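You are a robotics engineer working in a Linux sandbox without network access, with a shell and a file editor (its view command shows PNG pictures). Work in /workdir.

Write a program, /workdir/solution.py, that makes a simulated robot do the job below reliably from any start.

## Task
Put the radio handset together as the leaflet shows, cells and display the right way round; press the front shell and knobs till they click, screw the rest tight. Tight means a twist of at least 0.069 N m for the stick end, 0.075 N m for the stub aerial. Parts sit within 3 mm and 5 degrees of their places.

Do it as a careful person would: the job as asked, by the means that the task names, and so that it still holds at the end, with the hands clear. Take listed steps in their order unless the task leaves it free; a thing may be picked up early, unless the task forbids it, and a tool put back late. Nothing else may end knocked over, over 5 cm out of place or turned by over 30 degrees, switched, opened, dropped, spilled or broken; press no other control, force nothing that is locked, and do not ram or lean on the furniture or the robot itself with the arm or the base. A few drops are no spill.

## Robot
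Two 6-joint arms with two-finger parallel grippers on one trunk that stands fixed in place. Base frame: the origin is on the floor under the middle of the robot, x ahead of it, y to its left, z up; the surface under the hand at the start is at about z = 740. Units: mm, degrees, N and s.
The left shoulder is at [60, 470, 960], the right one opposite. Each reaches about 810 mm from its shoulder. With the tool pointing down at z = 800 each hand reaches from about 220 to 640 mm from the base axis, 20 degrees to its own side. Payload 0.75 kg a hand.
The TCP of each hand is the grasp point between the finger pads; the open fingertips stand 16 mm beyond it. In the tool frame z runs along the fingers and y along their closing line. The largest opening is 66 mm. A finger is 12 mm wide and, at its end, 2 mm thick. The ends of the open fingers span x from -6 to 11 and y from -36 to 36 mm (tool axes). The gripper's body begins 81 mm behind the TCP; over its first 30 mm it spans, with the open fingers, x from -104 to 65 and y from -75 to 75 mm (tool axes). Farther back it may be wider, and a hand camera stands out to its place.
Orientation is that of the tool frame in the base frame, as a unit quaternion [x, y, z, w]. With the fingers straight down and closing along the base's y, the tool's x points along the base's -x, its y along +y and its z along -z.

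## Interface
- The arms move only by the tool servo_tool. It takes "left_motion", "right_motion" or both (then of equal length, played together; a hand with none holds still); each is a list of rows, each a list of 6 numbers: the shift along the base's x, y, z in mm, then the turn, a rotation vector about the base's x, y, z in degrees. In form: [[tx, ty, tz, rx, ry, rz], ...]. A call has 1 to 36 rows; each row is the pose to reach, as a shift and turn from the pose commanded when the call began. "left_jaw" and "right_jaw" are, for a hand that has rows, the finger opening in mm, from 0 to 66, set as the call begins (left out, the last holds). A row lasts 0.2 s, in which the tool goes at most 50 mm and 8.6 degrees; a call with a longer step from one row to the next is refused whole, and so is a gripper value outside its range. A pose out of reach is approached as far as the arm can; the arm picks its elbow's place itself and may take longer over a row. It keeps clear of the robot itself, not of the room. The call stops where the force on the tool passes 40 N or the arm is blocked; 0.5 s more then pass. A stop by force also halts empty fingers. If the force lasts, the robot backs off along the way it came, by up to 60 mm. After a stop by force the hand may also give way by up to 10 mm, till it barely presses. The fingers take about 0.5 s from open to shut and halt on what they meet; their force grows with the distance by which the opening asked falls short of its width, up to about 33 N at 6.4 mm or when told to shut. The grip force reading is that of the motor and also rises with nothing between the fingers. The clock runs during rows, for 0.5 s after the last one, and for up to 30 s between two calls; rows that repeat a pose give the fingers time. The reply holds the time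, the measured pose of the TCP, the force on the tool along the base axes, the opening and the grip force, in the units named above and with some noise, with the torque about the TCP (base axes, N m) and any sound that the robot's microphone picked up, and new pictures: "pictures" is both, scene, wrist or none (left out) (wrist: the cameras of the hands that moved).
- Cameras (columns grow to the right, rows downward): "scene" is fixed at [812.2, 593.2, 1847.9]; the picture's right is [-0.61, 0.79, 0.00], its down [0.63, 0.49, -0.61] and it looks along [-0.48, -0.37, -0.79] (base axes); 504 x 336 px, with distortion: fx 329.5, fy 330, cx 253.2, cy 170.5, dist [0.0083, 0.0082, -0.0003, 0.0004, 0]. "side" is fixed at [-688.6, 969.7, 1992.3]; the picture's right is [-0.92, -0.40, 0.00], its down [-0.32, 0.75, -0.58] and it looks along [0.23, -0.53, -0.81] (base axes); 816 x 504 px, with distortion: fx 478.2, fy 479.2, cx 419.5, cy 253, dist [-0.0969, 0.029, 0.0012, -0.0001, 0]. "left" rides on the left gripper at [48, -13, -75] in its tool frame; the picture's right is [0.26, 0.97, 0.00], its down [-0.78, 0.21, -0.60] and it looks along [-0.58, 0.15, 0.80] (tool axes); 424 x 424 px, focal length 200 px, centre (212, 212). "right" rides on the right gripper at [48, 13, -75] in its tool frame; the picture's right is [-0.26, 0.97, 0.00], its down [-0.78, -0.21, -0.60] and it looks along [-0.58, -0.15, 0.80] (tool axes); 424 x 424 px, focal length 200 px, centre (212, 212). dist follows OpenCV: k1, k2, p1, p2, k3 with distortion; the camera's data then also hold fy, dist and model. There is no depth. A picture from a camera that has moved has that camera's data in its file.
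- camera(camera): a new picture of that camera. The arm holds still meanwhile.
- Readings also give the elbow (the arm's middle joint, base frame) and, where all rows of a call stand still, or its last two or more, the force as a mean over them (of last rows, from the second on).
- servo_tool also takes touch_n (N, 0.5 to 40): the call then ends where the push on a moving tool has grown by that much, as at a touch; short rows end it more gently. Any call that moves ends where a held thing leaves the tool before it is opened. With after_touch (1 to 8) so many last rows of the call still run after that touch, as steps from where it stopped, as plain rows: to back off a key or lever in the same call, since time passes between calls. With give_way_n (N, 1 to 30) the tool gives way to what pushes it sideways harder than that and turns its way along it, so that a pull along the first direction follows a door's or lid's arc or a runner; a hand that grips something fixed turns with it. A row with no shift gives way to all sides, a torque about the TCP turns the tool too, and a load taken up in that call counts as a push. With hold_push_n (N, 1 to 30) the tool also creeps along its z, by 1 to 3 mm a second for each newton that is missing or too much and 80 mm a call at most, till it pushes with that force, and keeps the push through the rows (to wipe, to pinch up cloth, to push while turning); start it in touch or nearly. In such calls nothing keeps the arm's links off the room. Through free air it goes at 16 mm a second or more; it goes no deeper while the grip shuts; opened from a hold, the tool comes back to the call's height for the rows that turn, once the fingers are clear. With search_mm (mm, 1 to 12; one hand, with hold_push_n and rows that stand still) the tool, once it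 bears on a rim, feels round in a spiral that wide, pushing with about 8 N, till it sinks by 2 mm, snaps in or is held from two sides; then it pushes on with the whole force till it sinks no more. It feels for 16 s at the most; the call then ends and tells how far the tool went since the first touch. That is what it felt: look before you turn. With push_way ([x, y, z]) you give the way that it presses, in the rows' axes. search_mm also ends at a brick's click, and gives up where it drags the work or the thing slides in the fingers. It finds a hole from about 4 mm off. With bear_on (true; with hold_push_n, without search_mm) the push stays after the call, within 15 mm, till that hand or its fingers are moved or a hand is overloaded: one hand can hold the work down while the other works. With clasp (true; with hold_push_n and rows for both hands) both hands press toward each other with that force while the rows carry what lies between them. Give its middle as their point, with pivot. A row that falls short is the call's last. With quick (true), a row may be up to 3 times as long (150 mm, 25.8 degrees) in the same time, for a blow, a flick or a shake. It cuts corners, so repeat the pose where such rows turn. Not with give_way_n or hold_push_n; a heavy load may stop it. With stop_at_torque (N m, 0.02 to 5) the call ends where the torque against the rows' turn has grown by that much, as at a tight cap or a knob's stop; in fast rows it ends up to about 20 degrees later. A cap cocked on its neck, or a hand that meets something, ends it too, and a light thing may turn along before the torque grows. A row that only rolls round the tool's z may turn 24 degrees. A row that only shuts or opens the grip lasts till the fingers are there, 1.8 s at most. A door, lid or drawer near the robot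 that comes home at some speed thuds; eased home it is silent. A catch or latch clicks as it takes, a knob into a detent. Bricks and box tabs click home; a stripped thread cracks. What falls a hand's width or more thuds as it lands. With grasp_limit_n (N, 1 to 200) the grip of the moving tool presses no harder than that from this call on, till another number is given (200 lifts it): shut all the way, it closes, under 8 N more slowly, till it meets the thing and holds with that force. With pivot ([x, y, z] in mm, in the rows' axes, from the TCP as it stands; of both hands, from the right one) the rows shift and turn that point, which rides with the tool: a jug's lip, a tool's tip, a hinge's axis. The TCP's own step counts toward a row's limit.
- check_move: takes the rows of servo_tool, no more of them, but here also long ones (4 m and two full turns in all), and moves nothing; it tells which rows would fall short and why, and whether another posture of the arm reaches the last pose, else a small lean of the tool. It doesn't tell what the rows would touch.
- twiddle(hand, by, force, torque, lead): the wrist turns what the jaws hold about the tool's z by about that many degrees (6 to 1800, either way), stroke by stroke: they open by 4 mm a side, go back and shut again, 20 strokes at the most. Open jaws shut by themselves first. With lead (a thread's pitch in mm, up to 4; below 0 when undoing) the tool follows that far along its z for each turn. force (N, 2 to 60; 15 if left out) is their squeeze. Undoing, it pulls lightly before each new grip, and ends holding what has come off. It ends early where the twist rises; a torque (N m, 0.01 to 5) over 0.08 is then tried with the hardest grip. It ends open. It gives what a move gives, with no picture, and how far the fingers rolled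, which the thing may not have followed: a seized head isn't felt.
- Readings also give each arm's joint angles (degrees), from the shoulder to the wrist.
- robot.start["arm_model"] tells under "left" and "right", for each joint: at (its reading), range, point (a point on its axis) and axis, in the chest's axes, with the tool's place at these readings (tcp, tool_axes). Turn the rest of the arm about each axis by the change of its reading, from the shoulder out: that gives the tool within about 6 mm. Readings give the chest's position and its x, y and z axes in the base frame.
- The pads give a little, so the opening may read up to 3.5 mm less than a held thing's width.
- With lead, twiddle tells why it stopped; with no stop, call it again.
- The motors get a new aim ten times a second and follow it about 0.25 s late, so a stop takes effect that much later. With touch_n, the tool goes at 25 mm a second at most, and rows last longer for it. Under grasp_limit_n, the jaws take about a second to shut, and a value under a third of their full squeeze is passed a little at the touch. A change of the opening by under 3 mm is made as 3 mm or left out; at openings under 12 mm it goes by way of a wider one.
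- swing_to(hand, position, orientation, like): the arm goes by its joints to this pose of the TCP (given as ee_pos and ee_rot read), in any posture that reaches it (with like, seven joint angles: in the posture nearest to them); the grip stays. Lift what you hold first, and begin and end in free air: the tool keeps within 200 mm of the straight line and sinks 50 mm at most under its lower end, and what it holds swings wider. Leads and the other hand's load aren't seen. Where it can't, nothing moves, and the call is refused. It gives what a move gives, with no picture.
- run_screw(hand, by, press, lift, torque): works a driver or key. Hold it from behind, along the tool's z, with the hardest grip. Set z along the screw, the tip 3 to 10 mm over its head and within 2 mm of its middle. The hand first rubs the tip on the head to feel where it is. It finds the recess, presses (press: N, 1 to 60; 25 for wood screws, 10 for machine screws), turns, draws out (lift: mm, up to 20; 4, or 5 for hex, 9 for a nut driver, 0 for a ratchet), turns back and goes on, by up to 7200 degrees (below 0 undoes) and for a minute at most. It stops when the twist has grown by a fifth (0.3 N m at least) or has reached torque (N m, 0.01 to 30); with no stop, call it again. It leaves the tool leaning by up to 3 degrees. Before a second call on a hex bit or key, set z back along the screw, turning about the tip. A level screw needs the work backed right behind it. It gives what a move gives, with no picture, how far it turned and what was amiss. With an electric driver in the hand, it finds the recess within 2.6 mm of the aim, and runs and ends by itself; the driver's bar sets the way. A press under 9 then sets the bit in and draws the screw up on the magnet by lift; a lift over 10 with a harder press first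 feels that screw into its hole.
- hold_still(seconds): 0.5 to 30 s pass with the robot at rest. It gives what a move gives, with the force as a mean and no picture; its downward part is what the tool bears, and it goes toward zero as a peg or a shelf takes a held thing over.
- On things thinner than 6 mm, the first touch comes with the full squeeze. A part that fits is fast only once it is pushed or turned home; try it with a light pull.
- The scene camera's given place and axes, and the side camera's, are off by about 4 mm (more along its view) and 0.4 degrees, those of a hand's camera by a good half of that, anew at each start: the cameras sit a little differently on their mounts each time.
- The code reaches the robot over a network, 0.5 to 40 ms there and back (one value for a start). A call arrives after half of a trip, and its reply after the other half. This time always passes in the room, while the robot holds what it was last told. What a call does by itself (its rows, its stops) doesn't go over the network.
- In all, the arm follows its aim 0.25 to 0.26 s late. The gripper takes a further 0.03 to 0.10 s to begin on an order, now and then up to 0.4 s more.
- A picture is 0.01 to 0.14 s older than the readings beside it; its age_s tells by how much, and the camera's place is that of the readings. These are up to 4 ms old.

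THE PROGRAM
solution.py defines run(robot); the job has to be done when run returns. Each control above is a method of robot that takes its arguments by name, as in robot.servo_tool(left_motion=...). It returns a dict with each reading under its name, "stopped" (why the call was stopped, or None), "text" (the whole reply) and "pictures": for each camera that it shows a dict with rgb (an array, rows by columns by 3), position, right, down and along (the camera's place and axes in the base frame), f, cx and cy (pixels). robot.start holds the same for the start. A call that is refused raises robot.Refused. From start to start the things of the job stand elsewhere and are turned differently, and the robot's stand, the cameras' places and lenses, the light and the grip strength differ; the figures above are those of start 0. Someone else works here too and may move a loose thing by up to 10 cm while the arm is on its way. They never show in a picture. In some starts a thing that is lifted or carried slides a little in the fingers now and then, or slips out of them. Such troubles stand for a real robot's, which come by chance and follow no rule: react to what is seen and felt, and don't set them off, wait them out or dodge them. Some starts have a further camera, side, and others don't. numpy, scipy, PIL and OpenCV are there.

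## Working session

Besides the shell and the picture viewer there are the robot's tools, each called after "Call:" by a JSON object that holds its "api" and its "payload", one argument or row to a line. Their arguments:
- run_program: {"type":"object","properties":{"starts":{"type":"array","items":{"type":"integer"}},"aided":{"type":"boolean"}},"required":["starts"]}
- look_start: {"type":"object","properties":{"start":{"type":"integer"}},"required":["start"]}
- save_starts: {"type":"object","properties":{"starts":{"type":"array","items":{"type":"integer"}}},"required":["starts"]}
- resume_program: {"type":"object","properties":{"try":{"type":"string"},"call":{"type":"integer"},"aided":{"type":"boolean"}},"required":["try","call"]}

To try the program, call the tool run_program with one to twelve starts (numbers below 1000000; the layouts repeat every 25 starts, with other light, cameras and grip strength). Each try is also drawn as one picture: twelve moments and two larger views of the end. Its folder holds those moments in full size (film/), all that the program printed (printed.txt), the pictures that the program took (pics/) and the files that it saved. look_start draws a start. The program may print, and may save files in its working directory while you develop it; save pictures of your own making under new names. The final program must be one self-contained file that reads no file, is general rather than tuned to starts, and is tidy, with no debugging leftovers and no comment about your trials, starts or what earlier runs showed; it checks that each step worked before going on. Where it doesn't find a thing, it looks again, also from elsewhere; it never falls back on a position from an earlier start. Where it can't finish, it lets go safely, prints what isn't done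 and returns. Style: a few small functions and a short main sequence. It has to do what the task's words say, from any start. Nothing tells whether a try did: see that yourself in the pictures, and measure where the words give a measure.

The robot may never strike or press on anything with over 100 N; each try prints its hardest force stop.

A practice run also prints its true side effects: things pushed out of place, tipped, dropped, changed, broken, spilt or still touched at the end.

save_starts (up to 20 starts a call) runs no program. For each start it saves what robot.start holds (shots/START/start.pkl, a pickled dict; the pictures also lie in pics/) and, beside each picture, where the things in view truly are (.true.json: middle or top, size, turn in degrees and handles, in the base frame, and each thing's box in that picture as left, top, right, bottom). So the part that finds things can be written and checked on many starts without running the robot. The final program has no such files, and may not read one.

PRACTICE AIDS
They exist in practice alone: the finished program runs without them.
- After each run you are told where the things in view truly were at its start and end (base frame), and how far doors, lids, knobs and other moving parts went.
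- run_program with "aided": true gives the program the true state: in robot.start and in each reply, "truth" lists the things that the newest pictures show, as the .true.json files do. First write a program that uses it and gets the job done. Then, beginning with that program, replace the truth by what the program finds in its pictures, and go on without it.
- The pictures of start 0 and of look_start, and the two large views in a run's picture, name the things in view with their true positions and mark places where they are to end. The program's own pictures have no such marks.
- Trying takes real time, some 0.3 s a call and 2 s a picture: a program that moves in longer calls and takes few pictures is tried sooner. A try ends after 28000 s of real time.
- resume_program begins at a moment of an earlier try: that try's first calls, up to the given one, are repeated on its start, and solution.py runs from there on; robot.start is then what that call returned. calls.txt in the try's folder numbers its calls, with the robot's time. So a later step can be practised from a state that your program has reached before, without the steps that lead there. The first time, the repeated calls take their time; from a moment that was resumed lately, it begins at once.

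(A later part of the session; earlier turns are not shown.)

```bash
cd /workdir && cat src/g_bench.py src/h_planning.py
```

```text
# ---------------------------------------------------------------- the bench

GRID_CORNER, GRID_SIZE = np.array([100, -760]), np.array([840, 1680])
MARGINS, MARGIN_COSTS = (0, 1.5, 3, 6, 12), np.array([np.inf, 10, 3, 1, 0.3])
FINGER_POINTS = np.vstack([FINGER.points[::2], FINGER.patches[0][::4], FINGER.corners])
BODY_POINTS = GRIPPER_BODY.patches[0][GRIPPER_BODY.patches[1][:, 2] > -0.5]
SET, PRESS, SCREW = range(3)


class Part:
    """A part and its seat in the back shell's frame.

    From where it first meets the handset it slips in by entry, and is then pressed or screwed down by travel.
    """

    def __init__(self, kind, seat, entry, fixing=SET, travel=0, torque=None):
        self.kind, self.seat, self.entry = kind, seat, entry
        self.fixing, self.travel, self.torque = fixing, travel, torque
        self.frame, self.leg, self.seated, self.fast, self.mishaps = None, None, False, False, 0

    @property
    def done(self):
        return self.seated and (self.fast or self.fixing == SET)

    def uprightness(self, frames):
        """1 where the part is the same way up as in its seat, -1 where it is upside down."""
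        return (frames[..., 2, :3] @ alike_poses(self.kind, self.seat)[:, 2, :3].T).max(-1)


def leaflet():
    """The parts in the order of assembly."""
    return ([Part(RADIO, pose((22, 0, FLOOR)), 7)]
            + [Part(CELL, pose((-45, y + 32.5, FLOOR + 9), 90 * X), 14) for y in (47, -47)]
            + [Part(DISPLAY, pose((-14, 0, FLOOR)), 9)]
            + [Part(kind, pose((54, y, FLOOR)), 10) for kind, y in zip(TOGGLES, (74, 50, -50, -74))]
            + [Part(POT, pose((54, y, FLOOR)), 10) for y in (22, -22)]
            + [Part(kind, pose((8, y, FLOOR)), 8) for kind, y in zip(GIMBALS, (52, -52))]
            + [Part(FRONT, pose((0, 0, 12)), 20, PRESS, 1)]
            + [Part(KNOB, pose((54, y, 36.5)), 6, PRESS, 1) for y in (22, -22)]
            + [Part(STICK_END, pose((8, y, 46.5)), 4.5, SCREW, 2.5, 0.069) for y in (52, -52)]
            + [Part(AERIAL, pose((86, 0, 27.3)), 5, SCREW, 2.7, 0.075)])


class Bench:
    """All that is known of the arms, the mat and the parts."""

    def __init__(self, robot):
        self.arms = self.right, self.left = Arm(robot, 'right'), Arm(robot, 'left')
        self.shell, self.parts = Part(BACK, UPRIGHT, 0), leaflet()
        self.mat, self.backdrop, self.surveys = None, None, 0

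    def things(self, without=None):
        return [(part.kind.shape, part.frame) for part in [self.shell] + self.parts
                if part is not without and part.frame is not None]

    def outer_shell(self):
        return next((part for part in self.parts if part.kind is FRONT and part.seated), self.shell)

    def shift_handset(self, frame):
        for part in self.parts:
            if part.seated:
                part.frame = frame @ inv(self.shell.frame) @ part.frame
        self.shell.frame = frame


def cells(points):
    return tuple(np.clip((points[..., k] + 0.5 - GRID_CORNER[k]).astype(np.int32), 0, GRID_SIZE[k] - 1) for k in (0, 1))


def stamp(heights, solids, frame):
    for _, corners in solids:
        world = apply(frame, corners)
        outline = cv2.convexHull(np.stack(cells(world)[::-1], -1))
        x, y, width, height = cv2.boundingRect(outline)
        patch = heights[y:y + height, x:x + width]
        np.maximum(patch, cv2.fillConvexPoly(np.zeros_like(patch), outline - (x, y), world[:, 2].max()), out=patch)


def grown(heights, radius):
    return cv2.dilate(heights, cv2.getStructuringElement(cv2.MORPH_ELLIPSE, (int(2 * radius) | 1,) * 2))


def backdrop(bench, views):
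    """The heights of the table, the mat and the clutter round it, which is wherever no view sees bare table."""
    layers = np.array([0, 15, 35, 60, 90, 130])
    corner = bench.mat[:2, 3] + (TABLE_EDGE + 10, -600)
    votes = Votes(views, corner, corner + (520, 1340), layers)
    clear = (votes.bare > 0.25) | (votes.counts == 0) & (layers >= 35)
    clutter = np.zeros(GRID_SIZE, np.float32)
    clutter[cells(votes.spots[:, :, 0])] = TABLE_TOP + np.where(clear, layers, 200).min(-1)
    heights, known = np.full(GRID_SIZE, TABLE_TOP, np.float32), np.zeros(GRID_SIZE, np.float32)
    stamp(heights, [box(ANY, MAT_SIZE, (-1, 0))] + NEST + PINS, bench.mat)
    for shape, frame in bench.things():
        stamp(known, shape.solids, frame)
    explained = (grown(known, 16) > 0) | (grown(heights, 8) > TABLE_TOP)
    return np.maximum(heights, cv2.dilate(clutter * ~explained, np.ones((5, 5))))


def finger_points(openings):
    """Points on both fingers in the tool's frame, for each opening."""
    points = FINGER_POINTS + np.multiply.outer(openings, Y / 2)[..., None, :]
    return np.concatenate([points, points * (1, -1, 1)], -2)


class Relief:
    """The heights of everything but one part, on a grid of 1 mm."""

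    def __init__(self, bench, without=None):
        self.heights = bench.backdrop.copy()
        for shape, frame in bench.things(without):
            stamp(self.heights, shape.solids, frame)
        self.grown = [grown(self.heights, margin) for margin in MARGINS]
        level = grown(self.heights, 1) == -grown(-self.heights, 1)
        level &= np.isin(self.heights, (TABLE_TOP, MAT_TOP))
        level[:cells(bench.mat[:3, 3] + X * TABLE_EDGE)[0]] = False
        self.room = cv2.distanceTransform(level.astype(np.uint8), cv2.DIST_L2, 5)

    def gap(self, points, margin=-1):
        """How far the lowest of the points lies above what is under or near it."""
        return (points[..., 2] - self.grown[margin][cells(points)]).min(-1)

    def crowding(self, tools, openings):
        """A cost for each tool pose that grows as things come near the gripper, and is infinite where it hits."""
        fingers, body = apply(tools, finger_points(openings)), self.gap(apply(tools, BODY_POINTS), 3)
        under = cells(fingers)
        gaps = np.stack([(fingers[..., 2] - heights[under]).min(-1) for heights in self.grown], -1)
        cost = np.where(gaps < 1, MARGIN_COSTS, 0).max(-1) + np.maximum(0, 2.5 - gaps[..., 0]) / 2
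        return np.where(body < 2, np.inf, cost + 3 * np.maximum(0, 1 - body / 20) ** 2)


# ---------------------------------------------------------------- planning

Grips = collections.namedtuple('Grips', 'poses widths openings fine sort costs')
Leg = collections.namedtuple('Leg', 'cost arm grip width opening target final')
STEEPEST, TURN_COST, STOPOVER_COST = 66, 10, 20


def tilt(tools):
    return np.degrees(np.arccos(np.clip(-tools[..., 2, 2], -1, 1)))


def tool_at(points, azimuth, lean=0, roll=0):
    """A tool that points down, leaning so that it reaches out along the azimuth."""
    return pose(points) @ about(Z, azimuth) @ about(Y, 180 - lean) @ about(Z, roll)


def azimuth(vectors):
    return np.degrees(np.arctan2(vectors[..., 1], vectors[..., 0]))


def some(grips, which):
    return Grips(*(values[which] for values in grips))


def all_grips(part):
    """Tool poses in the part's frame. Grips of one sort differ only in ways that do not matter once it is lifted."""
    rows = np.array([(*point, *turn, width, index, k * (len(hold) < ROUND), lean, depth, gap)
                     for index, hold in enumerate(part.kind.holds) for k, (point, turn, width) in enumerate(hold)
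                     for lean, depth, gap in itertools.product(range(-180, 180, 5), (4, 2), (5, 3))])
    widths, index, side, lean, depth, gap = rows[:, 6:].T
    across = np.where((part.fixing == SCREW) & (lean == 0), 0.5, PAD_MIDDLE)
    poses = pose(rows[:, :3], rows[:, 3:6]) @ about(Y, 180 - lean) @ pose(np.c_[-across, 0 * lean, depth - FINGERTIP])
    upward = (levelled(part.kind, part.frame) @ poses)[:, 2, :2]
    sort = np.unique(np.c_[index, side, (30 * upward).round()], axis=0, return_inverse=True)[1].ravel()
    costs = np.where(abs(upward[:, 1]) < 0.45, (4 - depth) / 4 + (5 - gap) / 2 + index / 4, np.inf)
    return Grips(poses, widths, widths + 2 * gap, index == 0, sort, costs)


def awkwardness(arm, tools):
    """The cost of a tool pose and of the way up from it."""
    strain = np.maximum(arm.strain(tools), arm.strain(raised(tools, 25)))
    return np.where(tilt(tools) < STEEPEST, strain + (tilt(tools) / 25) ** 2, np.inf)


def usable_grips(arm, part, relief):
    """The cheapest grip of each sort with which the arm can take the part where it lies; mishaps shuffle them."""
    def self_contact(grips):
        points = apply(grips.poses, finger_points(grips.openings))
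        return np.interp([part.kind.shape.distance(each).min() for each in points], (0.5, 2), (3, 0), np.inf)

    grips = all_grips(part)
    grips.costs[:] += np.random.default_rng(part.mishaps).random(grips.sort.max() + 1)[grips.sort] * part.mishaps
    for cost in (lambda grips: awkwardness(arm, part.frame @ grips.poses),
                 lambda grips: relief.crowding(part.frame @ grips.poses, grips.openings), self_contact):
        grips.costs[:] += cost(grips)
        grips = some(grips, np.argsort(grips.costs)[:(grips.costs < np.inf).sum()])
    return some(grips, np.unique(grips.sort, return_index=True)[1])


def cheapest_leg(arm, grips, targets, costs, relief, final, prospect=None):
    """targets and costs have a row for each grip. What is dear to compute is computed only where it can matter."""
    tools = targets @ grips.poses[:, None]
    costs = costs + grips.costs[:, None] + awkwardness(arm, tools)
    best = Leg(np.inf, *[None] * 6)
    for chunk in np.array_split(np.argsort(costs, axis=None)[:4000], 20):
        g, t = np.unravel_index(chunk, costs.shape)
        if len(chunk) == 0 or costs[g[0], t[0]] >= best.cost:
            break
        totals = costs[g, t] + relief.crowding(tools[g, t], grips.openings[g]) + (prospect(g, t) if prospect else 0)
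        g, t = g[totals.argmin()], t[totals.argmin()]
        if totals.min() < best.cost:
            best = Leg(totals.min(), arm, grips.poses[g], grips.widths[g], grips.openings[g], targets[g, t], final)
    return best


def seating(bench, part, arm, grips, relief):
    seats = alike_poses(part.kind, bench.shell.frame @ part.seat)
    tilts = tilt(alike_poses(part.kind, part.seat) @ grips.poses[:, None])
    camera_outside = dot((seats @ grips.poses[:, None])[..., :3, 0], seats[0, :3, 3] - bench.shell.frame[:3, 3]) / 60
    costs = np.where(grips.fine[:, None] & (tilts < (16 if part.fixing == SET else 1)), tilts / 5, np.inf)
    costs += np.maximum(0, camera_outside + 0.5)
    return cheapest_leg(arm, grips, np.broadcast_to(seats, costs.shape + (4, 4)), costs, relief, True)


def stopover(bench, part, arm, grips, relief, turn, short):
    """A leg to a free spot, on which the part may be turned by a quarter about the fingers' closing line.

    It is let go short of level by so many halves of the angle at which it would topple, and falls the rest.
    """
    kind, level = part.kind, levelled(part.kind, part.frame)
    lean = short * min(20, np.degrees(np.arctan2(min(kind.size[:2]), np.ptp(kind.shape.corners[:, 2]))) / 2)
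    lines = (level @ grips.poses)[:, :3, 1]
    square = about(Z, 90 - azimuth(lines)) @ level
    useful = part.uprightness(about(Y, turn) @ square) >= part.uprightness(level) + abs(turn) / 180 - 0.1
    useful &= tilt(about(Y, turn - lean) @ square @ grips.poses) < STEEPEST
    grips, square = some(grips, useful), square[useful]
    x, y, _ = bench.mat[:3, 3]
    spots = np.array(list(itertools.product(np.arange(x - 170, x + 70, 20), np.arange(y - 200, y + 440, 20), [0])))
    rest = about(Y, turn) @ about(Z, 90 - azimuth(lines[:1])) @ level
    radius = norm((apply(rest, kind.shape.corners) - middle_of(kind, rest)[:, None])[..., :2]).max(initial=0)
    spots = spots[(relief.room[cells(spots)] > radius + 4) & (norm((spots - shoulder(arm.side))[:, :2]) < 720)]
    spots, yaws = np.repeat(spots, 12, 0), np.tile(np.arange(0, 360, 30), len(spots))
    places = pose(spots + np.outer(ground(bench.mat, spots), Z), np.outer(yaws, Z))
    released, rests = (centred(kind, about(Y, angle) @ square, 0) for angle in (turn - lean, turn))
    released, rests = (raised(frames, -lowest(kind, frames)) for frames in (released, rests))
    standing = (part.uprightness(rests) > 0.9)[:, None]
    costs = (TURN_COST if turn else STOPOVER_COST + 6 * abs(short)) + np.maximum(0, 2 - (relief.room[cells(spots)] - radius) / 15)
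    costs = costs + np.maximum(0, norm((spots - shoulder(bench.left.side))[:, :2]) - 540) / np.where(standing, 12, 50)
    costs += (spots[:, 0] < x - 150) + 3 * (norm((spots - middle_of(kind, part.frame))[:, :2]) < 30) * (turn == 0)

    def prospect(g, t):
        return turning_cost(bench, kind, places[t] @ rests[g], relief) * (abs(rests[g, 2, 2]) < 0.5) * ~standing[g, 0]

    return cheapest_leg(arm, grips, places @ released[:, None], costs, relief, False, prospect)


def turning_cost(bench, kind, frames, relief):
    """How hard it will be to stand a part up that lies in each of the frames."""
    tools = np.array([tool_at(middle_of(kind, frames) + 2 * Z, azimuth(-frames[:, :3, 2]), lean, roll)
                      for lean, roll in ((36, 0), (42, 180))]) @ pose((-PAD_MIDDLE, 0, 2 - FINGERTIP))
    costs = np.minimum(*(arm.strain(tools) for arm in bench.arms))
    costs += np.maximum(0, 15 - relief.gap(apply(tools, BODY_POINTS[::3]))) / 3
    return np.minimum(10, costs.min(0))


def work_site(bench, arm, grips, relief):
    """A leg that takes the back shell to free table where the arm can work on it pointing straight down."""
    x, y, _ = bench.mat[:3, 3]
    places = np.array(list(itertools.product(np.arange(x - 120, x + 100, 10), np.arange(y + 400, y + 640, 10),
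                                             [TABLE_TOP], [0], [0], range(0, 360, 15))))
    sites = pose(places[:, :3], places[:, 3:])
    footprint = np.array(list(itertools.product(np.linspace(-70, 70, 15), np.linspace(-90, 90, 19), [0])) + [(95, 0, 0)])
    room = relief.room[cells(apply(sites, footprint))].min(-1)
    seats = apply(sites, np.array([part.seat[:3, 3] for part in bench.parts]))
    radii = norm((seats - shoulder(arm.side))[..., :2])
    costs = np.where(room > 6, 60 / (room + 1), np.inf) + (np.maximum(0, abs(radii - 370).max(-1) - 90) / 40) ** 2
    costs += np.maximum(0, x - 130 - seats[..., 0].min(-1)) / 20
    best = np.argsort(costs)[:600]
    return cheapest_leg(arm, grips, np.broadcast_to(sites[best], (len(grips.poses), 600, 4, 4)), costs[best], relief, True)


def plan(bench, part):
    """The cheapest next leg of the part's way to its seat."""
    if part.kind.repeats == ROUND and abs(part.frame[2, 2]) < 0.9:
        part.frame = part.frame @ about(Z, azimuth(part.frame[2]))
    relief = Relief(bench, part)
    grips = usable_grips(bench.left, part, relief)
    if part is bench.shell:
        legs = [work_site(bench, bench.left, grips, relief)]
    else:
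        legs = [seating(bench, part, bench.left, grips, relief)]
        if legs[0].cost > STOPOVER_COST:
            for arm, grips in ((bench.left, grips), (bench.right, usable_grips(bench.right, part, relief))):
                for turn, short, least in ((90, 1, TURN_COST), (-90, -1, TURN_COST), (0, 0, STOPOVER_COST),
                                           (0, 1, STOPOVER_COST + 8), (0, -1, STOPOVER_COST + 8)):
                    if len(grips.poses) and min(leg.cost for leg in legs) > least:
                        legs.append(stopover(bench, part, arm, grips, relief, turn, short))
    leg = min(legs, key=lambda leg: leg.cost)
    if leg.cost == np.inf:
        raise Mishap('no way to take it')
    return leg
```

```bash
cd /workdir && cat src/i_watching.py
```

```text
# ---------------------------------------------------------------- moving about and looking

# Where the right arm looks from (the left mirrors it): position, azimuth off its own line, lean and roll.
SURVEY = [(400, -400, 930, 0, 0, 0), (380, -400, 920, -60, 20, -150), (580, -130, 940, 0, 30, -150),
          (470, -90, 920, 0, 10, 20), (350, -340, 960, 90, 10, 100), (510, -70, 940, 60, 30, 160),
          (500, -80, 940, -60, 30, 150), (550, -260, 940, -90, 30, 160), (480, -370, 940, -60, 30, 140),
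          (600, -360, 920, -60, 30, 150)]
SURVEY_OF_SITE = [(450, -620, 980, 0, 10, 120), (330, -560, 1000, 0, 0, 0)]
CLEAREST_FIRST = [FRONT, *GIMBALS, CELL, DISPLAY, RADIO, AERIAL, *TOGGLES, KNOB, POT, STICK_END]
HANDSET_BULK = Shape([box(GREY, (150, 190), (0, 18))] + SHELL_SOLIDS[-3:], 10)
PARTS_AREA = np.array([(-196, -450), (210, 450)])
NO_LOAD, PINCH = np.empty((0, 3)), np.array([PAD_MIDDLE, 0, FINGERTIP - 4])
IN_HAND, IN_SEAT = np.array([0.8, 0.5, 2, 0.5, 2.5, 0.5]), np.array([1, 1, 2, 5, 5, 5])


def parked(arm):
    return tool_at((300, -470 * arm.side, 1000), 0)


def travel(bench, arm, target, relief, load=NO_LOAD, **options):
    """Goes to the target just over everything on the way; load is points in the tool's frame."""
    for other in bench.arms:
        if other is not arm and abs(other.tool[1, 3]) < 380:
            travel(bench, other, parked(other), relief)
    points = np.vstack([finger_points(max(arm.opening, options.get('opening', 0))), BODY_POINTS, load])
    for level in min(arm.tool[2, 3], target[2, 3]) + np.arange(0, 260, 10):
        ends = [end if end[2, 3] >= level else arm.within_reach(raised(end, level - end[2, 3]))
                for end in (arm.tool, target)]
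        across = np.linspace(*arm.joints_for(np.array(ends)), 40)
        if relief.gap(apply(arm.true_pose(across), points)).min() > 12:
            break
    steps = step_between(*forward(arm.side, np.array([across[:-1], across[1:]])))
    count = int(max(norm(steps[:, :3]).sum() / (24 if len(load) else 36), norm(steps[:, 3:]).sum() / 6)) + 2
    arm.follow(np.vstack([arm.line(arm.tool, ends[0], 20), np.linspace(across[0], across[-1], count)[1:],
                          arm.line(ends[1], target, 20)]), learn=0, **options)


def park(bench, arm):
    if bench.backdrop is not None:
        travel(bench, arm, parked(arm), Relief(bench))
    arm.swing(parked(arm))


def survey(bench):
    """Pictures of the whole bench from both hands, each time from somewhat different places."""
    views, aside = [], 25 * np.sin(2 * bench.surveys)
    bench.surveys += 1
    for arm in bench.arms:
        park(bench, arm)
    for arm in bench.arms:
        for x, y, z, off, lean, roll in SURVEY + SURVEY_OF_SITE * (arm is bench.left):
            point = np.array([x - abs(aside), (y + aside) * arm.side, z])
            with contextlib.suppress(Mishap):
                arm.swing(tool_at(point, azimuth(point - shoulder(arm.side)) + off * arm.side, lean, roll * arm.side))
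            views.append(arm.look())
        arm.swing(parked(arm))
    return views


def get_bearings(bench, views):
    """Finds the mat, and calibrates the arms and their cameras against it."""
    for arm in bench.arms:
        balance_white(arm, views)
    for view in views:
        view.develop()
    bench.mat = find_mat(views)
    for reaches in ((70, 50, 35, 24, 16, 10), (10, 6, 4, 3, 2, 2, 2)):
        for arm in bench.arms:
            calibrate(arm, [view for view in views if view.arm is arm], bench.mat, reaches)
        drift = np.mean([arm.errors[12:15] for arm in bench.arms], 0) * (1, 1, 0)
        bench.mat = shifted(bench.mat, -drift)
        for arm in bench.arms:
            arm.errors[12:15] -= drift
        for view in views:
            view.locate()
    bench.shell.frame = bench.mat


def take_stock(bench, views):
    """Finds all loose parts, and the clutter round them."""
    loose = [part for part in bench.parts if not part.seated]
    votes = Votes(views, *bench.mat[:2, 3] + PARTS_AREA + [(0, 0), (0, 170 * bench.shell.seated)])
    taken = [(HANDSET_BULK, bench.shell.frame)] + [(part.kind.shape, part.frame) for part in bench.parts if part.seated]
    for kind in CLEAREST_FIRST:
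        parts = [part for part in loose if part.kind is kind]
        frames = [frame for frame, _ in find(kind, len(parts), votes, bench.mat, taken)] if parts else []
        taken += [(kind.shape, frame) for frame in frames]
        for part, frame in itertools.zip_longest(parts, frames):
            part.frame = frame
    bench.backdrop = backdrop(bench, views)


def viewpoints(arm, point, distance, relief):
    """Tool poses from which the arm's camera has the point well in sight."""
    way = azimuth(point - shoulder(arm.side))
    tools = np.array([tool_at((0, 0, 0), way + off, lean, roll)
                      for off, lean in [(0, 0)] + list(itertools.product(range(-90, 91, 45), (15, 30, 45)))
                      for roll in range(-180, 180, 30)])
    sight = apply(tools @ arm.mount(), distance * unit(np.array([[0, -0.35, 1]])))[:, 0]
    tools = shifted(tools, point - sight)
    tools = tools[awkwardness(arm, tools) < 4]
    return tools[relief.gap(apply(tools, np.vstack([finger_points(WIDE_OPEN), BODY_POINTS]))) > 15]


def look_around(bench, point, distance, count):
    """Views of a point from different sides."""
    relief, views = Relief(bench), []
    arm, tools = max(((arm, viewpoints(arm, point, distance, relief)) for arm in bench.arms), key=lambda v: len(v[1]))
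    eyes = (tools @ arm.mount())[:, :3, 3]
    for _ in range(min(count, len(tools))):
        apart = np.min([norm(eyes - view.camera[:3, 3]) for view in views] + [np.full(len(eyes), distance)], 0)
        best = np.argmax(apart - abs(arm.joints_for(tools) - arm.joints).max(-1) / 4)
        travel(bench, arm, tools[best], relief, opening=WIDE_OPEN)
        views.append(arm.look())
    return views


def same_place(kind, before, after, distance, angle):
    return (norm(middle_of(kind, after) - middle_of(kind, before)) < distance
            and norm(step_between(before, nearest_alike(kind, after, before))[3:]) < angle)


def track(bench, part, view):
    """A loose part's pose from a close view of where it should be; the ground under it tells how far off it is."""
    others = nearby(bench.things(part), part.frame[:3, 3], part.kind.shape.radius + 40)
    frame, good = best_pose(part.kind, [view], part.frame[None], bench.mat, others, 8)
    if good < SEEN:
        raise Mishap('it is not where it was')
    sight, gap = middle_of(part.kind, frame) - view.camera[:3, 3], ground_gap(part.kind, frame, bench.mat)
    if abs(gap) < 9 and unit(sight)[2] < -0.6:
        frame = shifted(frame, -gap * sight / sight[2])
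    return nearest_alike(part.kind, frame, part.frame)


def track_handset(bench, view, others):
    """Updates the handset's pose from a close view."""
    seen = bench.outer_shell()
    others = others + [(part.kind.shape, part.frame) for part in bench.parts if part.seated and part is not seen]
    shape = seen.kind.shape
    for steps in ((1, 0.4), (2.2, 1, 0.4)):
        frame = seen.frame
        for step in steps:
            frame = sharpest(view, shape, frame, slid_about(frame, view.tool[:3, 3], step), others)
        frames = fit([view], shape, frame[None], SLIDING, (3, 2, 2), others)[0]
        if quality([view], shape, frames, others)[0] > 0.7:
            return bench.shift_handset(frames[0] @ inv(seen.frame) @ bench.shell.frame)
    raise Mishap('the handset is not where it was')


def track_in_hand(part, view, held):
    """The part's pose in the tool's frame, from a view of it between the fingers, down which it may have slid."""
    turn, frame, slides = view.tool[:3, :3], view.tool @ held, np.array([0, 4, 8])
    lever = np.radians(np.cross(turn.T, frame[:3, 3] - apply(view.tool, PINCH[None])[0]).T)
    moves = np.block([[turn, lever], [np.zeros((3, 3)), turn]]) * IN_HAND
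    frames = fit([view], part.kind.shape, raised(frame, -slides), inv(moves @ moves.T), (8, 6, 4, 3, 2, 2))[0]
    return inv(view.tool) @ frames[np.argmax(quality([view], part.kind.shape, frames) - slides / 200)]


def shows_seated(bench, part, views):
    """Whether the views show the part in its seat."""
    seat, others = raised(bench.shell.frame @ part.seat, part.travel), bench.things(part)
    frames = fit(views, part.kind.shape, seat[None], IN_SEAT, (8, 6, 4, 3, 2, 2), others)[0]
    return quality(views, part.kind.shape, frames, others)[0] > 0.25 and same_place(part.kind, seat, frames[0], 4, 8)


def search(bench, kind, frame, views, taken):
    """The pose of a thing that the views show at the frame or round it, or None."""
    point = middle_of(kind, frame)
    found = [best_pose(kind, views, frame[None], bench.mat, nearby(taken, point, 100), 10)]
    if found[0][1] < SEEN + 0.2:
        found += find(kind, 1, Votes(views, point - 150, point + 150), bench.mat, taken)
    frame, good = max(found, key=lambda item: item[1])
    return frame if good > SEEN else None


def seek(bench, part):
    """Looks for a part round the place where it was last, and then all over the bench."""
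    if part.frame is not None:
        point = middle_of(part.kind, part.frame)
        views = look_around(bench, np.r_[point[:2], MAT_TOP], 230, 5)
        part.frame = search(bench, part.kind, part.frame, views, bench.things(part))
    if part.frame is None:
        take_stock(bench, survey(bench))
    if part.frame is None:
        raise Mishap('it is not in sight')
    seat = raised(bench.shell.frame @ part.seat, part.travel)
    if part.leg and same_place(part.kind, seat, part.frame, 2.5, 5):
        part.frame, part.seated = nearest_alike(part.kind, seat, part.leg.target), True


def seek_handset(bench):
    """Looks whether the handset is in its place, and else all round it."""
    with contextlib.suppress(Mishap):
        return track_handset(bench, look_around(bench, bench.shell.frame[:3, 3], 200, 1)[0], [])
    outer = bench.outer_shell()
    parts = [outer] + ([part for part in bench.parts if part.seated] if outer is bench.shell else [bench.shell])
    solids = [(colour, apply(part.seat, corners)) for part in parts for colour, corners in part.kind.shape.solids]
    views = look_around(bench, bench.shell.frame[:3, 3], 300, 5)
    frame = search(bench, Kind('handset', solids, 1, [UPRIGHT], [], 5), bench.shell.frame, views, [])
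    if frame is None:
        raise Mishap('the handset is not in sight')
    bench.shift_handset(frame)


def check_hole(bench, part):
    """Looks aslant at one end of a stick end, and turns its pose over if the hole proves to be at the top."""
    relief, middle, axis = Relief(bench), middle_of(part.kind, part.frame), part.frame[:3, 2]

    def cost(choice):
        arm, tool = choice
        return abs(abs(dot(unit((tool @ arm.mount())[:3, 3] - middle), axis)) - 0.77) + awkwardness(arm, tool) / 15

    arm, tool = min(((arm, tool) for arm in bench.arms for tool in viewpoints(arm, middle, 140, relief)), key=cost)
    travel(bench, arm, tool, relief, opening=WIDE_OPEN)
    view = arm.look()
    frame = track(bench, part, view)
    eye = view.camera[:3, 3] - middle
    face = frame @ pose(Z * part.kind.size[2] * (dot(eye, frame[:3, 2]) > 0))
    inner, outer = (view.sample(view.pixels(apply(face, rod(ANY, width, [0])[1]))[0])[:, 0] for width in (3, 10))
    if (np.median(outer) - inner.min() > 0.3) == (dot(eye, axis) > 0):
        part.frame = centred(part.kind, part.frame @ UPSIDE_DOWN, middle)
```

```bash
cd /workdir && cat src/j_handling.py; cat tools/harness.py tools/hooks.py tools/rp.py tools/build.py tools/brief.py
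```

```text
# ---------------------------------------------------------------- handling parts

STROKE, STEPS_PER_PART = 245, 20
TWIST_MARGIN = 0.08  # N m, for the wrist's friction and the noise of its reading


def load_points(part, held):
    return apply(held, np.vstack([part.kind.shape.corners, part.kind.shape.patches[0][::4]]))


def backed_off(tool, distance):
    """The tool moved upward in the plane of its pads."""
    return shifted(tool, distance * unit(Z - tool[2, 1] * tool[:3, 1]))


def hover(bench, arm, tool):
    """Goes to the lowest pose over the given one from which the wide-open gripper is clear of everything."""
    relief, poses = Relief(bench), raised(tool, np.arange(30, 150, 10))
    gaps = relief.gap(apply(poses, np.vstack([finger_points(WIDE_OPEN), BODY_POINTS])), 3)
    travel(bench, arm, arm.within_reach(poses[np.argmax(gaps > 8)]), relief, opening=WIDE_OPEN)
    if not arm.aim_known:
        arm.swing(raised(arm.tool, 5))


def approach(bench, part):
    """Plans the part's next leg and hovers over it, until a look from there bears the plan out."""
    for _ in range(3):
        leg, before = plan(bench, part), part.frame
        hover(bench, leg.arm, part.frame @ leg.grip)
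        part.frame = track(bench, part, leg.arm.look())
        if same_place(part.kind, before, part.frame, 6, 10):
            return leg
    raise Mishap('it does not stay in one place')


def straddle(part, leg):
    """Brings the open fingers down on either side of the part."""
    arm, tool = leg.arm, part.frame @ leg.grip
    top = apply(part.frame, part.kind.shape.corners)[:, 2].max()
    above = backed_off(tool, np.clip(top - apply(tool, FINGERTIP * Z[None])[0, 2], 5, 15) + 5)
    arm.grip(leg.opening)
    arm.move(above)
    arm.settle(above, 1.8)
    arm.move(tool, pace=5)
    arm.settle(tool, 1.5)


def check_grip(leg):
    if not max(1, leg.width - 4) < leg.arm.opening < leg.width + 1.5:
        raise Mishap(f'the fingers are {leg.arm.opening} mm apart')


def take_hold(part, leg):
    """Shuts the fingers, which centres the part between them."""
    arm = leg.arm
    arm.grip(0)
    miss = step_between(leg.grip, inv(part.frame) @ arm.tool)[:3]
    arm.held = inv(shifted(leg.grip, miss - leg.grip[:3, 1] * dot(miss, leg.grip[:3, 1])))
    arm.taken_at = arm.tool
    check_grip(leg)


def lift(arm, height):
    """Rises in short steps until the arm has taken up the load, so that it cannot wedge it sideways."""
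    start = arm.tool
    for _ in range(10):
        risen = arm.tool[2, 3] - start[2, 3]
        if risen > 5:
            return arm.move(backed_off(start, height), pace=5)
        arm.move(backed_off(start, risen + 7), pace=3, learn=0.2 if risen else 0)
    raise Mishap('it does not come up')


def carry(bench, part, arm, tool):
    travel(bench, arm, tool, Relief(bench, part), load_points(part, arm.held))


def let_go(arm, opening):
    """Opens the fingers and draws them up."""
    arm.grip(min(opening, WIDE_OPEN))
    arm.held = None
    arm.move(backed_off(arm.tool, 15), pace=5, learn=0)
    arm.move(arm.within_reach(raised(arm.tool, 20)))


def put_down(bench, part, leg):
    """Sets the part down on a free spot."""
    arm, tool = leg.arm, leg.target @ inv(leg.arm.held)
    carry(bench, part, arm, raised(tool, 15))
    check_grip(leg)
    arm.move(raised(tool, -0.5), pace=3)
    part.frame = set_down(part.kind, levelled(part.kind, arm.tool @ arm.held), bench.mat)
    part.seated = leg.final
    let_go(arm, leg.opening)
    if part is bench.shell:
        seek_handset(bench)


def sinks_in(arm, home, entry):
    """Lowers the held part into the mouth of its seat and on to the bottom, unless it lands on the rim."""
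    arm.move(raised(home, entry + 3), pace=4)
    arm.settle(raised(home, entry + 3), 0.7)
    arm.move(raised(home, entry - 4.5), pace=2, learn=0)
    if arm.tool[2, 3] - home[2, 3] > entry - 2.5:
        return False
    if entry > 5:
        arm.move(raised(arm.tool, home[2, 3] - arm.tool[2, 3] - 1), pace=3, learn=0)
    return arm.tool[2, 3] - home[2, 3] < 4.5


def insert(bench, part, leg):
    """Puts the held part into its seat, aiming by a look at both, and leaves it there."""
    arm, seat = leg.arm, inv(bench.shell.frame) @ raised(leg.target, part.travel)
    carry(bench, part, arm, raised(bench.shell.frame @ seat @ inv(arm.held), part.entry + 14))
    for _ in range(5):
        check_grip(leg)
        view = arm.look(shade=0.8)
        arm.held = track_in_hand(part, view, arm.held)
        track_handset(bench, view, [(part.kind.shape, view.tool @ arm.held)])
        home = bench.shell.frame @ seat @ inv(arm.held)
        if sinks_in(arm, home, part.entry):
            part.frame, part.seated, part.leg = bench.shell.frame @ seat, True, leg
            let_go(arm, leg.opening)
            return check_seat(bench, part)
        arm.move(raised(home, part.entry + 10), pace=4, learn=0)
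    raise Mishap('it does not go into its seat')


def check_seat(bench, part):
    """Looks from above whether the part is in its seat."""
    hover(bench, part.leg.arm, raised(part.frame @ part.leg.grip, 25))
    view = part.leg.arm.look(shade=0.4)
    track_handset(bench, view, [])
    if not (part.fast or shows_seated(bench, part, [view])):
        part.seated = False
        raise Mishap('it is not in its seat')


def press_home(part, leg):
    """Pushes harder and harder until the part clicks."""
    arm = leg.arm
    take_hold(part, leg)
    start, clicks = arm.tool, arm.clicks
    for force in (5, 10, 15, 20, 25, 30, 35, 42):
        with contextlib.suppress(Mishap):
            arm.bear_down(raised(start, arm.tool[2, 3] - start[2, 3] - 0.5), force)
        if arm.clicks > clicks:
            return arm.relax()
    raise Mishap('it does not click')


def tighten(arm, torque):
    """Turns on in small steps, and tells whether the twist reaches the torque."""
    for _ in range(12):
        arm.roll(arm.rolled + 2.5)
        if arm.twist > torque:
            return True
    return False


def screw_home(part, leg):
    """Turns the part stroke by stroke under a light push, until the twist is well over what it needs."""
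    arm = leg.arm
    start = arm.tool @ about(Z, -arm.rolled - STROKE / 2)
    for _ in range(12):
        arm.relax()
        arm.grip(leg.opening)
        arm.roll(-STROKE / 2)
        arm.settle(shifted(start, (arm.tool - start)[:3, 3] * (1, 1, 0)), 2)
        take_hold(part, leg)
        arm.bear_down(arm.tool, 6)
        try:
            arm.roll(STROKE / 2, stop_at_torque=0.06)
        except Mishap:
            if tighten(arm, part.torque + TWIST_MARGIN):
                return arm.relax()
    raise Mishap('it does not get tight')


def fasten(bench, part):
    """Presses or screws home a part that sits loose on its seat."""
    hover(bench, part.leg.arm, part.frame @ part.leg.grip)
    straddle(part, part.leg)
    (press_home if part.fixing == PRESS else screw_home)(part, part.leg)
    part.frame, part.fast = raised(part.frame, -part.travel), True
    let_go(part.leg.arm, part.leg.opening)
    check_seat(bench, part)


def move_on(bench, part):
    """Takes a loose part over one leg of its way to its seat."""
    if part.frame is None:
        raise Mishap('it is not in sight')
    if part.kind is STICK_END:
        check_hole(bench, part)
    leg = approach(bench, part)
    straddle(part, leg)
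    take_hold(part, leg)
    lift(leg.arm, 20)
    check_grip(leg)
    (insert if leg.final and part is not bench.shell else put_down)(bench, part, leg)


# ---------------------------------------------------------------- the job

def free_hands(bench, part):
    """Lets go of the part, after taking it back to where it came from if it is off the ground."""
    for arm in bench.arms:
        if arm.held is not None:
            if arm.opening > 1 and not part.seated and norm(step_between(arm.tool, arm.taken_at)[:3]) > 5:
                carry(bench, part, arm, raised(arm.taken_at, 15))
                arm.move(arm.taken_at, pace=3)
            if not part.seated:
                part.frame = arm.tool @ arm.held
            arm.relax()
            let_go(arm, arm.opening + 8)


def recover(bench, part):
    """After a mishap, frees the hands and finds the handset and the part again."""
    free_hands(bench, part)
    if bench.shell.seated:
        seek_handset(bench)
    if not part.seated:
        seek(bench, part)
    elif part is not bench.shell:
        check_seat(bench, part)


def install(bench, part):
    """Works on a part until it is done, starting afresh after each mishap."""
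    trouble = None
    for _ in range(STEPS_PER_PART):
        try:
            if trouble:
                recover(bench, part)
                trouble = None
            elif not part.done:
                (fasten if part.seated else move_on)(bench, part)
            else:
                return
        except Mishap as mishap:
            print(f'{part.kind.name}: {mishap}')
            trouble, part.mishaps = mishap, part.mishaps + 1
    with contextlib.suppress(Mishap):
        free_hands(bench, part)
    raise Mishap(f'gave up on the {part.kind.name}')


def run(robot):
    bench = Bench(robot)
    try:
        views = survey(bench)
        get_bearings(bench, views)
        take_stock(bench, views)
        for part in [bench.shell] + bench.parts:
            install(bench, part)
        print('The handset is put together.')
    except Mishap as mishap:
        print(f'Stopped: {mishap}. Not done:', ', '.join(part.kind.name for part in bench.parts if not part.done))
    for arm in bench.arms:
        with contextlib.suppress(Mishap):
            park(bench, arm)


# ================================================================ DEV HARNESS
import os, pickle, sys, time, traceback, json, copyreg
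np.set_printoptions(linewidth=200, suppress=True, precision=1)
CFG = json.load(open('/workdir/v/cfg.json'))
KINDS = {k.name: k for k in CLEAREST_FIRST + [BACK]}
LOG = open('log.txt', 'w'); DEV = dict(n=0, views=[], calls=[], stack=[], part=None, t0=time.time())
def say(*a): print(f"[{DEV['n']}]", *a, file=LOG, flush=True)
class Rec:
    def __init__(s, r): s.r = r; s.start = r.start; s.Refused = r.Refused
    def __getattr__(s, n):
        def f(**k):
            x = getattr(s.r, n)(**k); DEV['n'] += 1
            DEV['calls'].append((DEV['n'], n, '/'.join(DEV['stack']), k, {q: y for q, y in x.items() if q not in ('pictures',)}))
            if x.get('truth'): DEV['truth'] = x['truth']
            if x.get('stopped'): say('   STOP', x['stopped'][:150])
            for q in x:
                if 'sound' in q or 'hear' in q: say('   SOUND', q, x[q])
            return x
        return f
def state(b):
    return dict(arms=[{k: v for k, v in vars(a).items() if k not in ('robot', 'reply')} for a in b.arms],
                parts=[{k: (tuple(v._replace(arm=None)) if k == 'leg' and v else v) for k, v in vars(p).items() if k not in ('kind', 'seat', 'entry', 'fixing', 'torque', 'travel')} for p in [b.shell] + b.parts], mat=b.mat)
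def restore(b, s):
    for a, d in zip(b.arms, s['arms']): vars(a).update(d)
    for p, d in zip([b.shell] + b.parts, s['parts']):
        vars(p).update(d)
        if p.leg: p.leg = Leg(*p.leg)._replace(arm=b.left)
        if 'fast' not in d: p.fast = p.seated and p.fixing != SET
    b.mat = s['mat']
def brief(f): return f"{f[:3,3]} tilt {np.degrees(np.arccos(np.clip(f[2,2],-1,1))):.0f}"
def versus(part, frame):
    key = {'front shell': 'front', 'potentiometer': 'potent', 'stick end': 'stick end', 'back shell': 'back', 'radio module': 'radio'}.get(part.kind.name, part.kind.name.split()[-1])
    c = part.kind.shape.corners; cen = apply(frame, ((c.max(0) + c.min(0)) / 2)[None])[0]
    ts = [t for t in DEV.get('truth', []) if key in t['name'] and 'centre' in t]
    if not ts: return ''
    t = min(ts, key=lambda t: norm(cen - t['centre'])); return f"truth err {cen - t['centre']} tilt {t['tilt']} yaw {t['yaw']}"
def hook(name, before=None, after=None):
    f = globals()[name]
    def g(*a, **k):
        DEV['stack'].append(name)
        try:
            if before: before(*a, **k)
            r = f(*a, **k)
            if after: after(r, *a, **k)
            return r
        except Mishap as e:
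            if not getattr(e, 'told', 0): e.told = 1; say('MISHAP', '/'.join(DEV['stack']), e)
            raise
        finally: DEV['stack'].pop()
    globals()[name] = g
_look = Arm.look
def look(a, **k):
    v = _look(a, **k); b = DEV['bench']
    DEV['views'].append(dict(n=DEV['n'], tag='/'.join(DEV['stack']), arm=a.name, joints=v.joints, opening=v.opening, png=cv2.imencode('.png', v.rgb)[1],
        part=([b.shell] + b.parts).index(DEV['part']) if DEV['part'] else -1, state=pickle.loads(pickle.dumps(state(b))), truth=DEV.get('truth'), held=a.held))
    return v
Arm.look = look
_move = Arm.move
def move(a, target, *r, **k):
    try: _move(a, target, *r, **k)
    finally: say('    move', DEV['stack'][-1:], step_between(target, a.tool), 'F', a.reply[a.name + '_contact_force'], 'w', a.opening)
Arm.move = move
class Done(Exception): pass
def checkpoint(b, part):
    DEV['part'] = part; i = ([b.shell] + b.parts).index(part)
    os.makedirs('ck', exist_ok=True); pickle.dump(state(b), open(f"ck/{DEV['n']}.pkl", 'wb'))
    if DEV.get('bd') is not b.backdrop: DEV['bd'] = b.backdrop; np.savez_compressed('ck/backdrop', b.backdrop)
    say(f"== part {i} {part.kind.name} real {time.time() - DEV['t0']:.0f}s cpu {time.process_time():.0f}s")
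    if i > CFG.get('last', 99): raise Done
exec(open('/workdir/tools/hooks.py').read())
_run, _init = run, Bench.__init__
def init(b, robot):
    _init(b, robot); DEV['bench'] = b
    if CFG.get('resume'):
        d, n = CFG['resume']; restore(b, pickle.load(open(f'/workdir/runs/{d}/ck/{n}.pkl', 'rb'))); DEV['n'] = n
        b.backdrop = np.load(f'/workdir/runs/{d}/ck/backdrop.npz')['arr_0']
        for name in ('survey', 'get_bearings', 'take_stock'):
            def once(*a, name=name, f=globals()[name]): globals()[name] = f
            globals()[name] = once
Bench.__init__ = init
def run(robot):
    try: _run(Rec(robot))
    except Done: pass
    except Exception: say(traceback.format_exc()); print(traceback.format_exc().strip().split("\n")[-1][:150])
    pickle.dump((DEV['views'], DEV['calls']), open('rec.pkl', 'wb'))
    say('END'); print(f"calls {DEV['n']} real {time.time() - DEV['t0']:.0f}s cpu {time.process_time():.0f}s")
for n_ in ('survey','get_bearings','look_around','travel','put_down','check_hole','insert','sinks_in','let_go','approach','straddle','take_hold','lift','check_seat','free_hands','seek_handset','press_home','screw_home','hover','park'): hook(n_)
hook('take_stock', after=lambda r,b,v: say('stock', b.mat[:3,3], [p.kind.name for p in b.parts if p.frame is None]))
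hook('move_on', before=checkpoint); hook('fasten', before=checkpoint); hook('recover', before=checkpoint)
hook('seek', before=lambda b,p: say('SEEK'), after=lambda r,b,p: say('  found', brief(p.frame), p.seated, versus(p,p.frame)))
hook('plan', after=lambda L,b,p: say(f' plan {L.arm.name} cost {L.cost:.1f} final {L.final} w {L.width} open {L.opening} tilt {tilt(p.frame@L.grip):.0f}/{tilt(L.target@L.grip):.0f} from', brief(p.frame), 'to', brief(L.target)))
hook('track', after=lambda r,b,p,v: say('  track', brief(r), 'moved', step_between(p.frame,r), 'q %.2f'%quality([v],p.kind.shape,r[None],nearby(b.things(p),r[:3,3],80))[0], versus(p,r)))
def _hb(b,*a): DEV['before']=b.shell.frame
hook('track_handset', before=_hb, after=lambda r,b,*a: say('  handset moved', step_between(DEV['before'],b.shell.frame)))
hook('track_in_hand', after=lambda r,p,v,h: say('  in hand moved', step_between(h,r)))
hook('sinks_in', after=lambda r,a,h,e: say('  sinks', r, step_between(h,a.tool)))
hook('shows_seated', after=lambda r,b,p,v: say('  shows seated', r, versus(p,p.frame)))
hook('tighten', after=lambda r,a,t: say('  tighten', r, a.twist, versus(DEV['part'],DEV['part'].frame)))
_bd,_roll=Arm.bear_down,Arm.roll
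def bear_down(a,t,f):
    try: _bd(a,t,f)
    finally: say('    press',f,step_between(a.taken_at,a.tool)[:3],a.reply[a.name+'_contact_force'])
def roll(a,t,**k):
    try: _roll(a,t,**k)
    finally: say('    roll %.0f'%t,a.tool[:3,3],'T',a.twist,versus(DEV['part'],DEV['part'].frame))
Arm.bear_down,Arm.roll=bear_down,roll
from lib import *
class Rp:
    def __init__(s,run):
        s.dir=[d for d in sorted(glob.glob(f'/workdir/runs/{run}*'))][0] if '_' not in run else '/workdir/runs/'+run
        s.V,s.calls=pickle.load(open(s.dir+'/rec.pkl','rb'))
    def at(s,n):
        r=[v for v in s.V if v['n']>=n][0]; return s.get(r)
    def get(s,r):
        b=Bench.__new__(Bench); b.arms=b.right,b.left=[Arm.__new__(Arm) for _ in 'ab']; b.shell,b.parts=Part(BACK,UPRIGHT,0),leaflet(); st=r['state']
        for a,d in zip(b.arms,st['arms']): vars(a).update(d)
        for p,d in zip([b.shell]+b.parts,st['parts']): vars(p).update(d)
        b.mat=st['mat']
        if not hasattr(s,'bd'): f=s.dir+'/ck/backdrop.npz'; s.bd=np.load(f)['arr_0'] if os.path.exists(f) else None
        b.backdrop=s.bd
        v=View(b.arms[r['arm']=='left'],cv2.imdecode(r['png'],1)); v.n=r['n']; v.tag=r['tag']; v.held=r['held']; v.truth=r['truth']
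        return b,([b.shell]+b.parts)[r['part']],v
    def all(s,tag=''):
        for r in s.V:
            if tag in r['tag'] and r['part']>=0: yield s.get(r)
def crop(v,p,items,r=60,scale=3): return label(draw(v,items,scale,roi_of(v,p,r)),v.n)
"""build.py [last=N] [resume=run:call] | final"""
import glob,sys,json
s=''.join(open(f).read() for f in sorted(glob.glob('/workdir/src/*.py')))
cfg={}
for a in sys.argv[1:]:
    if '=' in a:
        k,v=a.split('='); cfg[k]=[glob.glob('/workdir/runs/'+v.split(':')[0]+'*')[0].split('/')[-1],int(v.split(':')[1])] if k=='resume' else json.loads(v)
json.dump(cfg,open('/workdir/v/cfg.json','w'))
open('/workdir/solution.py','w').write(s if 'final' in sys.argv else s+open('/workdir/tools/harness.py').read())
"""brief.py RUN : one line per start + mishaps"""
import sys,glob,re
for d in sorted(glob.glob(f'/workdir/runs/{sys.argv[1]}*')):
    L=open(d+'/log.txt').read().split('\n'); part=''; out=[]
    for l in L:
        m=re.match(r'\[(\d+)\] == part (\d+) (.*) real',l)
        if m: part=m.group(2)+' '+m.group(3)
        if 'MISHAP' in l or 'Error' in l or 'crack' in l or 'thud' in l: out.append('   '+part+': '+l[:130].replace('MISHAP ','').replace('move_on/',''))
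    s='\n'.join(L); ok=open(d+'/printed.txt').read()
    print(d.split('/')[-1], 'DONE' if 'put together' in ok else 'FAIL at '+part, 'miss', s.count('sinks False'), re.findall(r'calls.*',ok)[-1:])
    if len(sys.argv)<3: print('\n'.join(out[:9])) if out else 0
```

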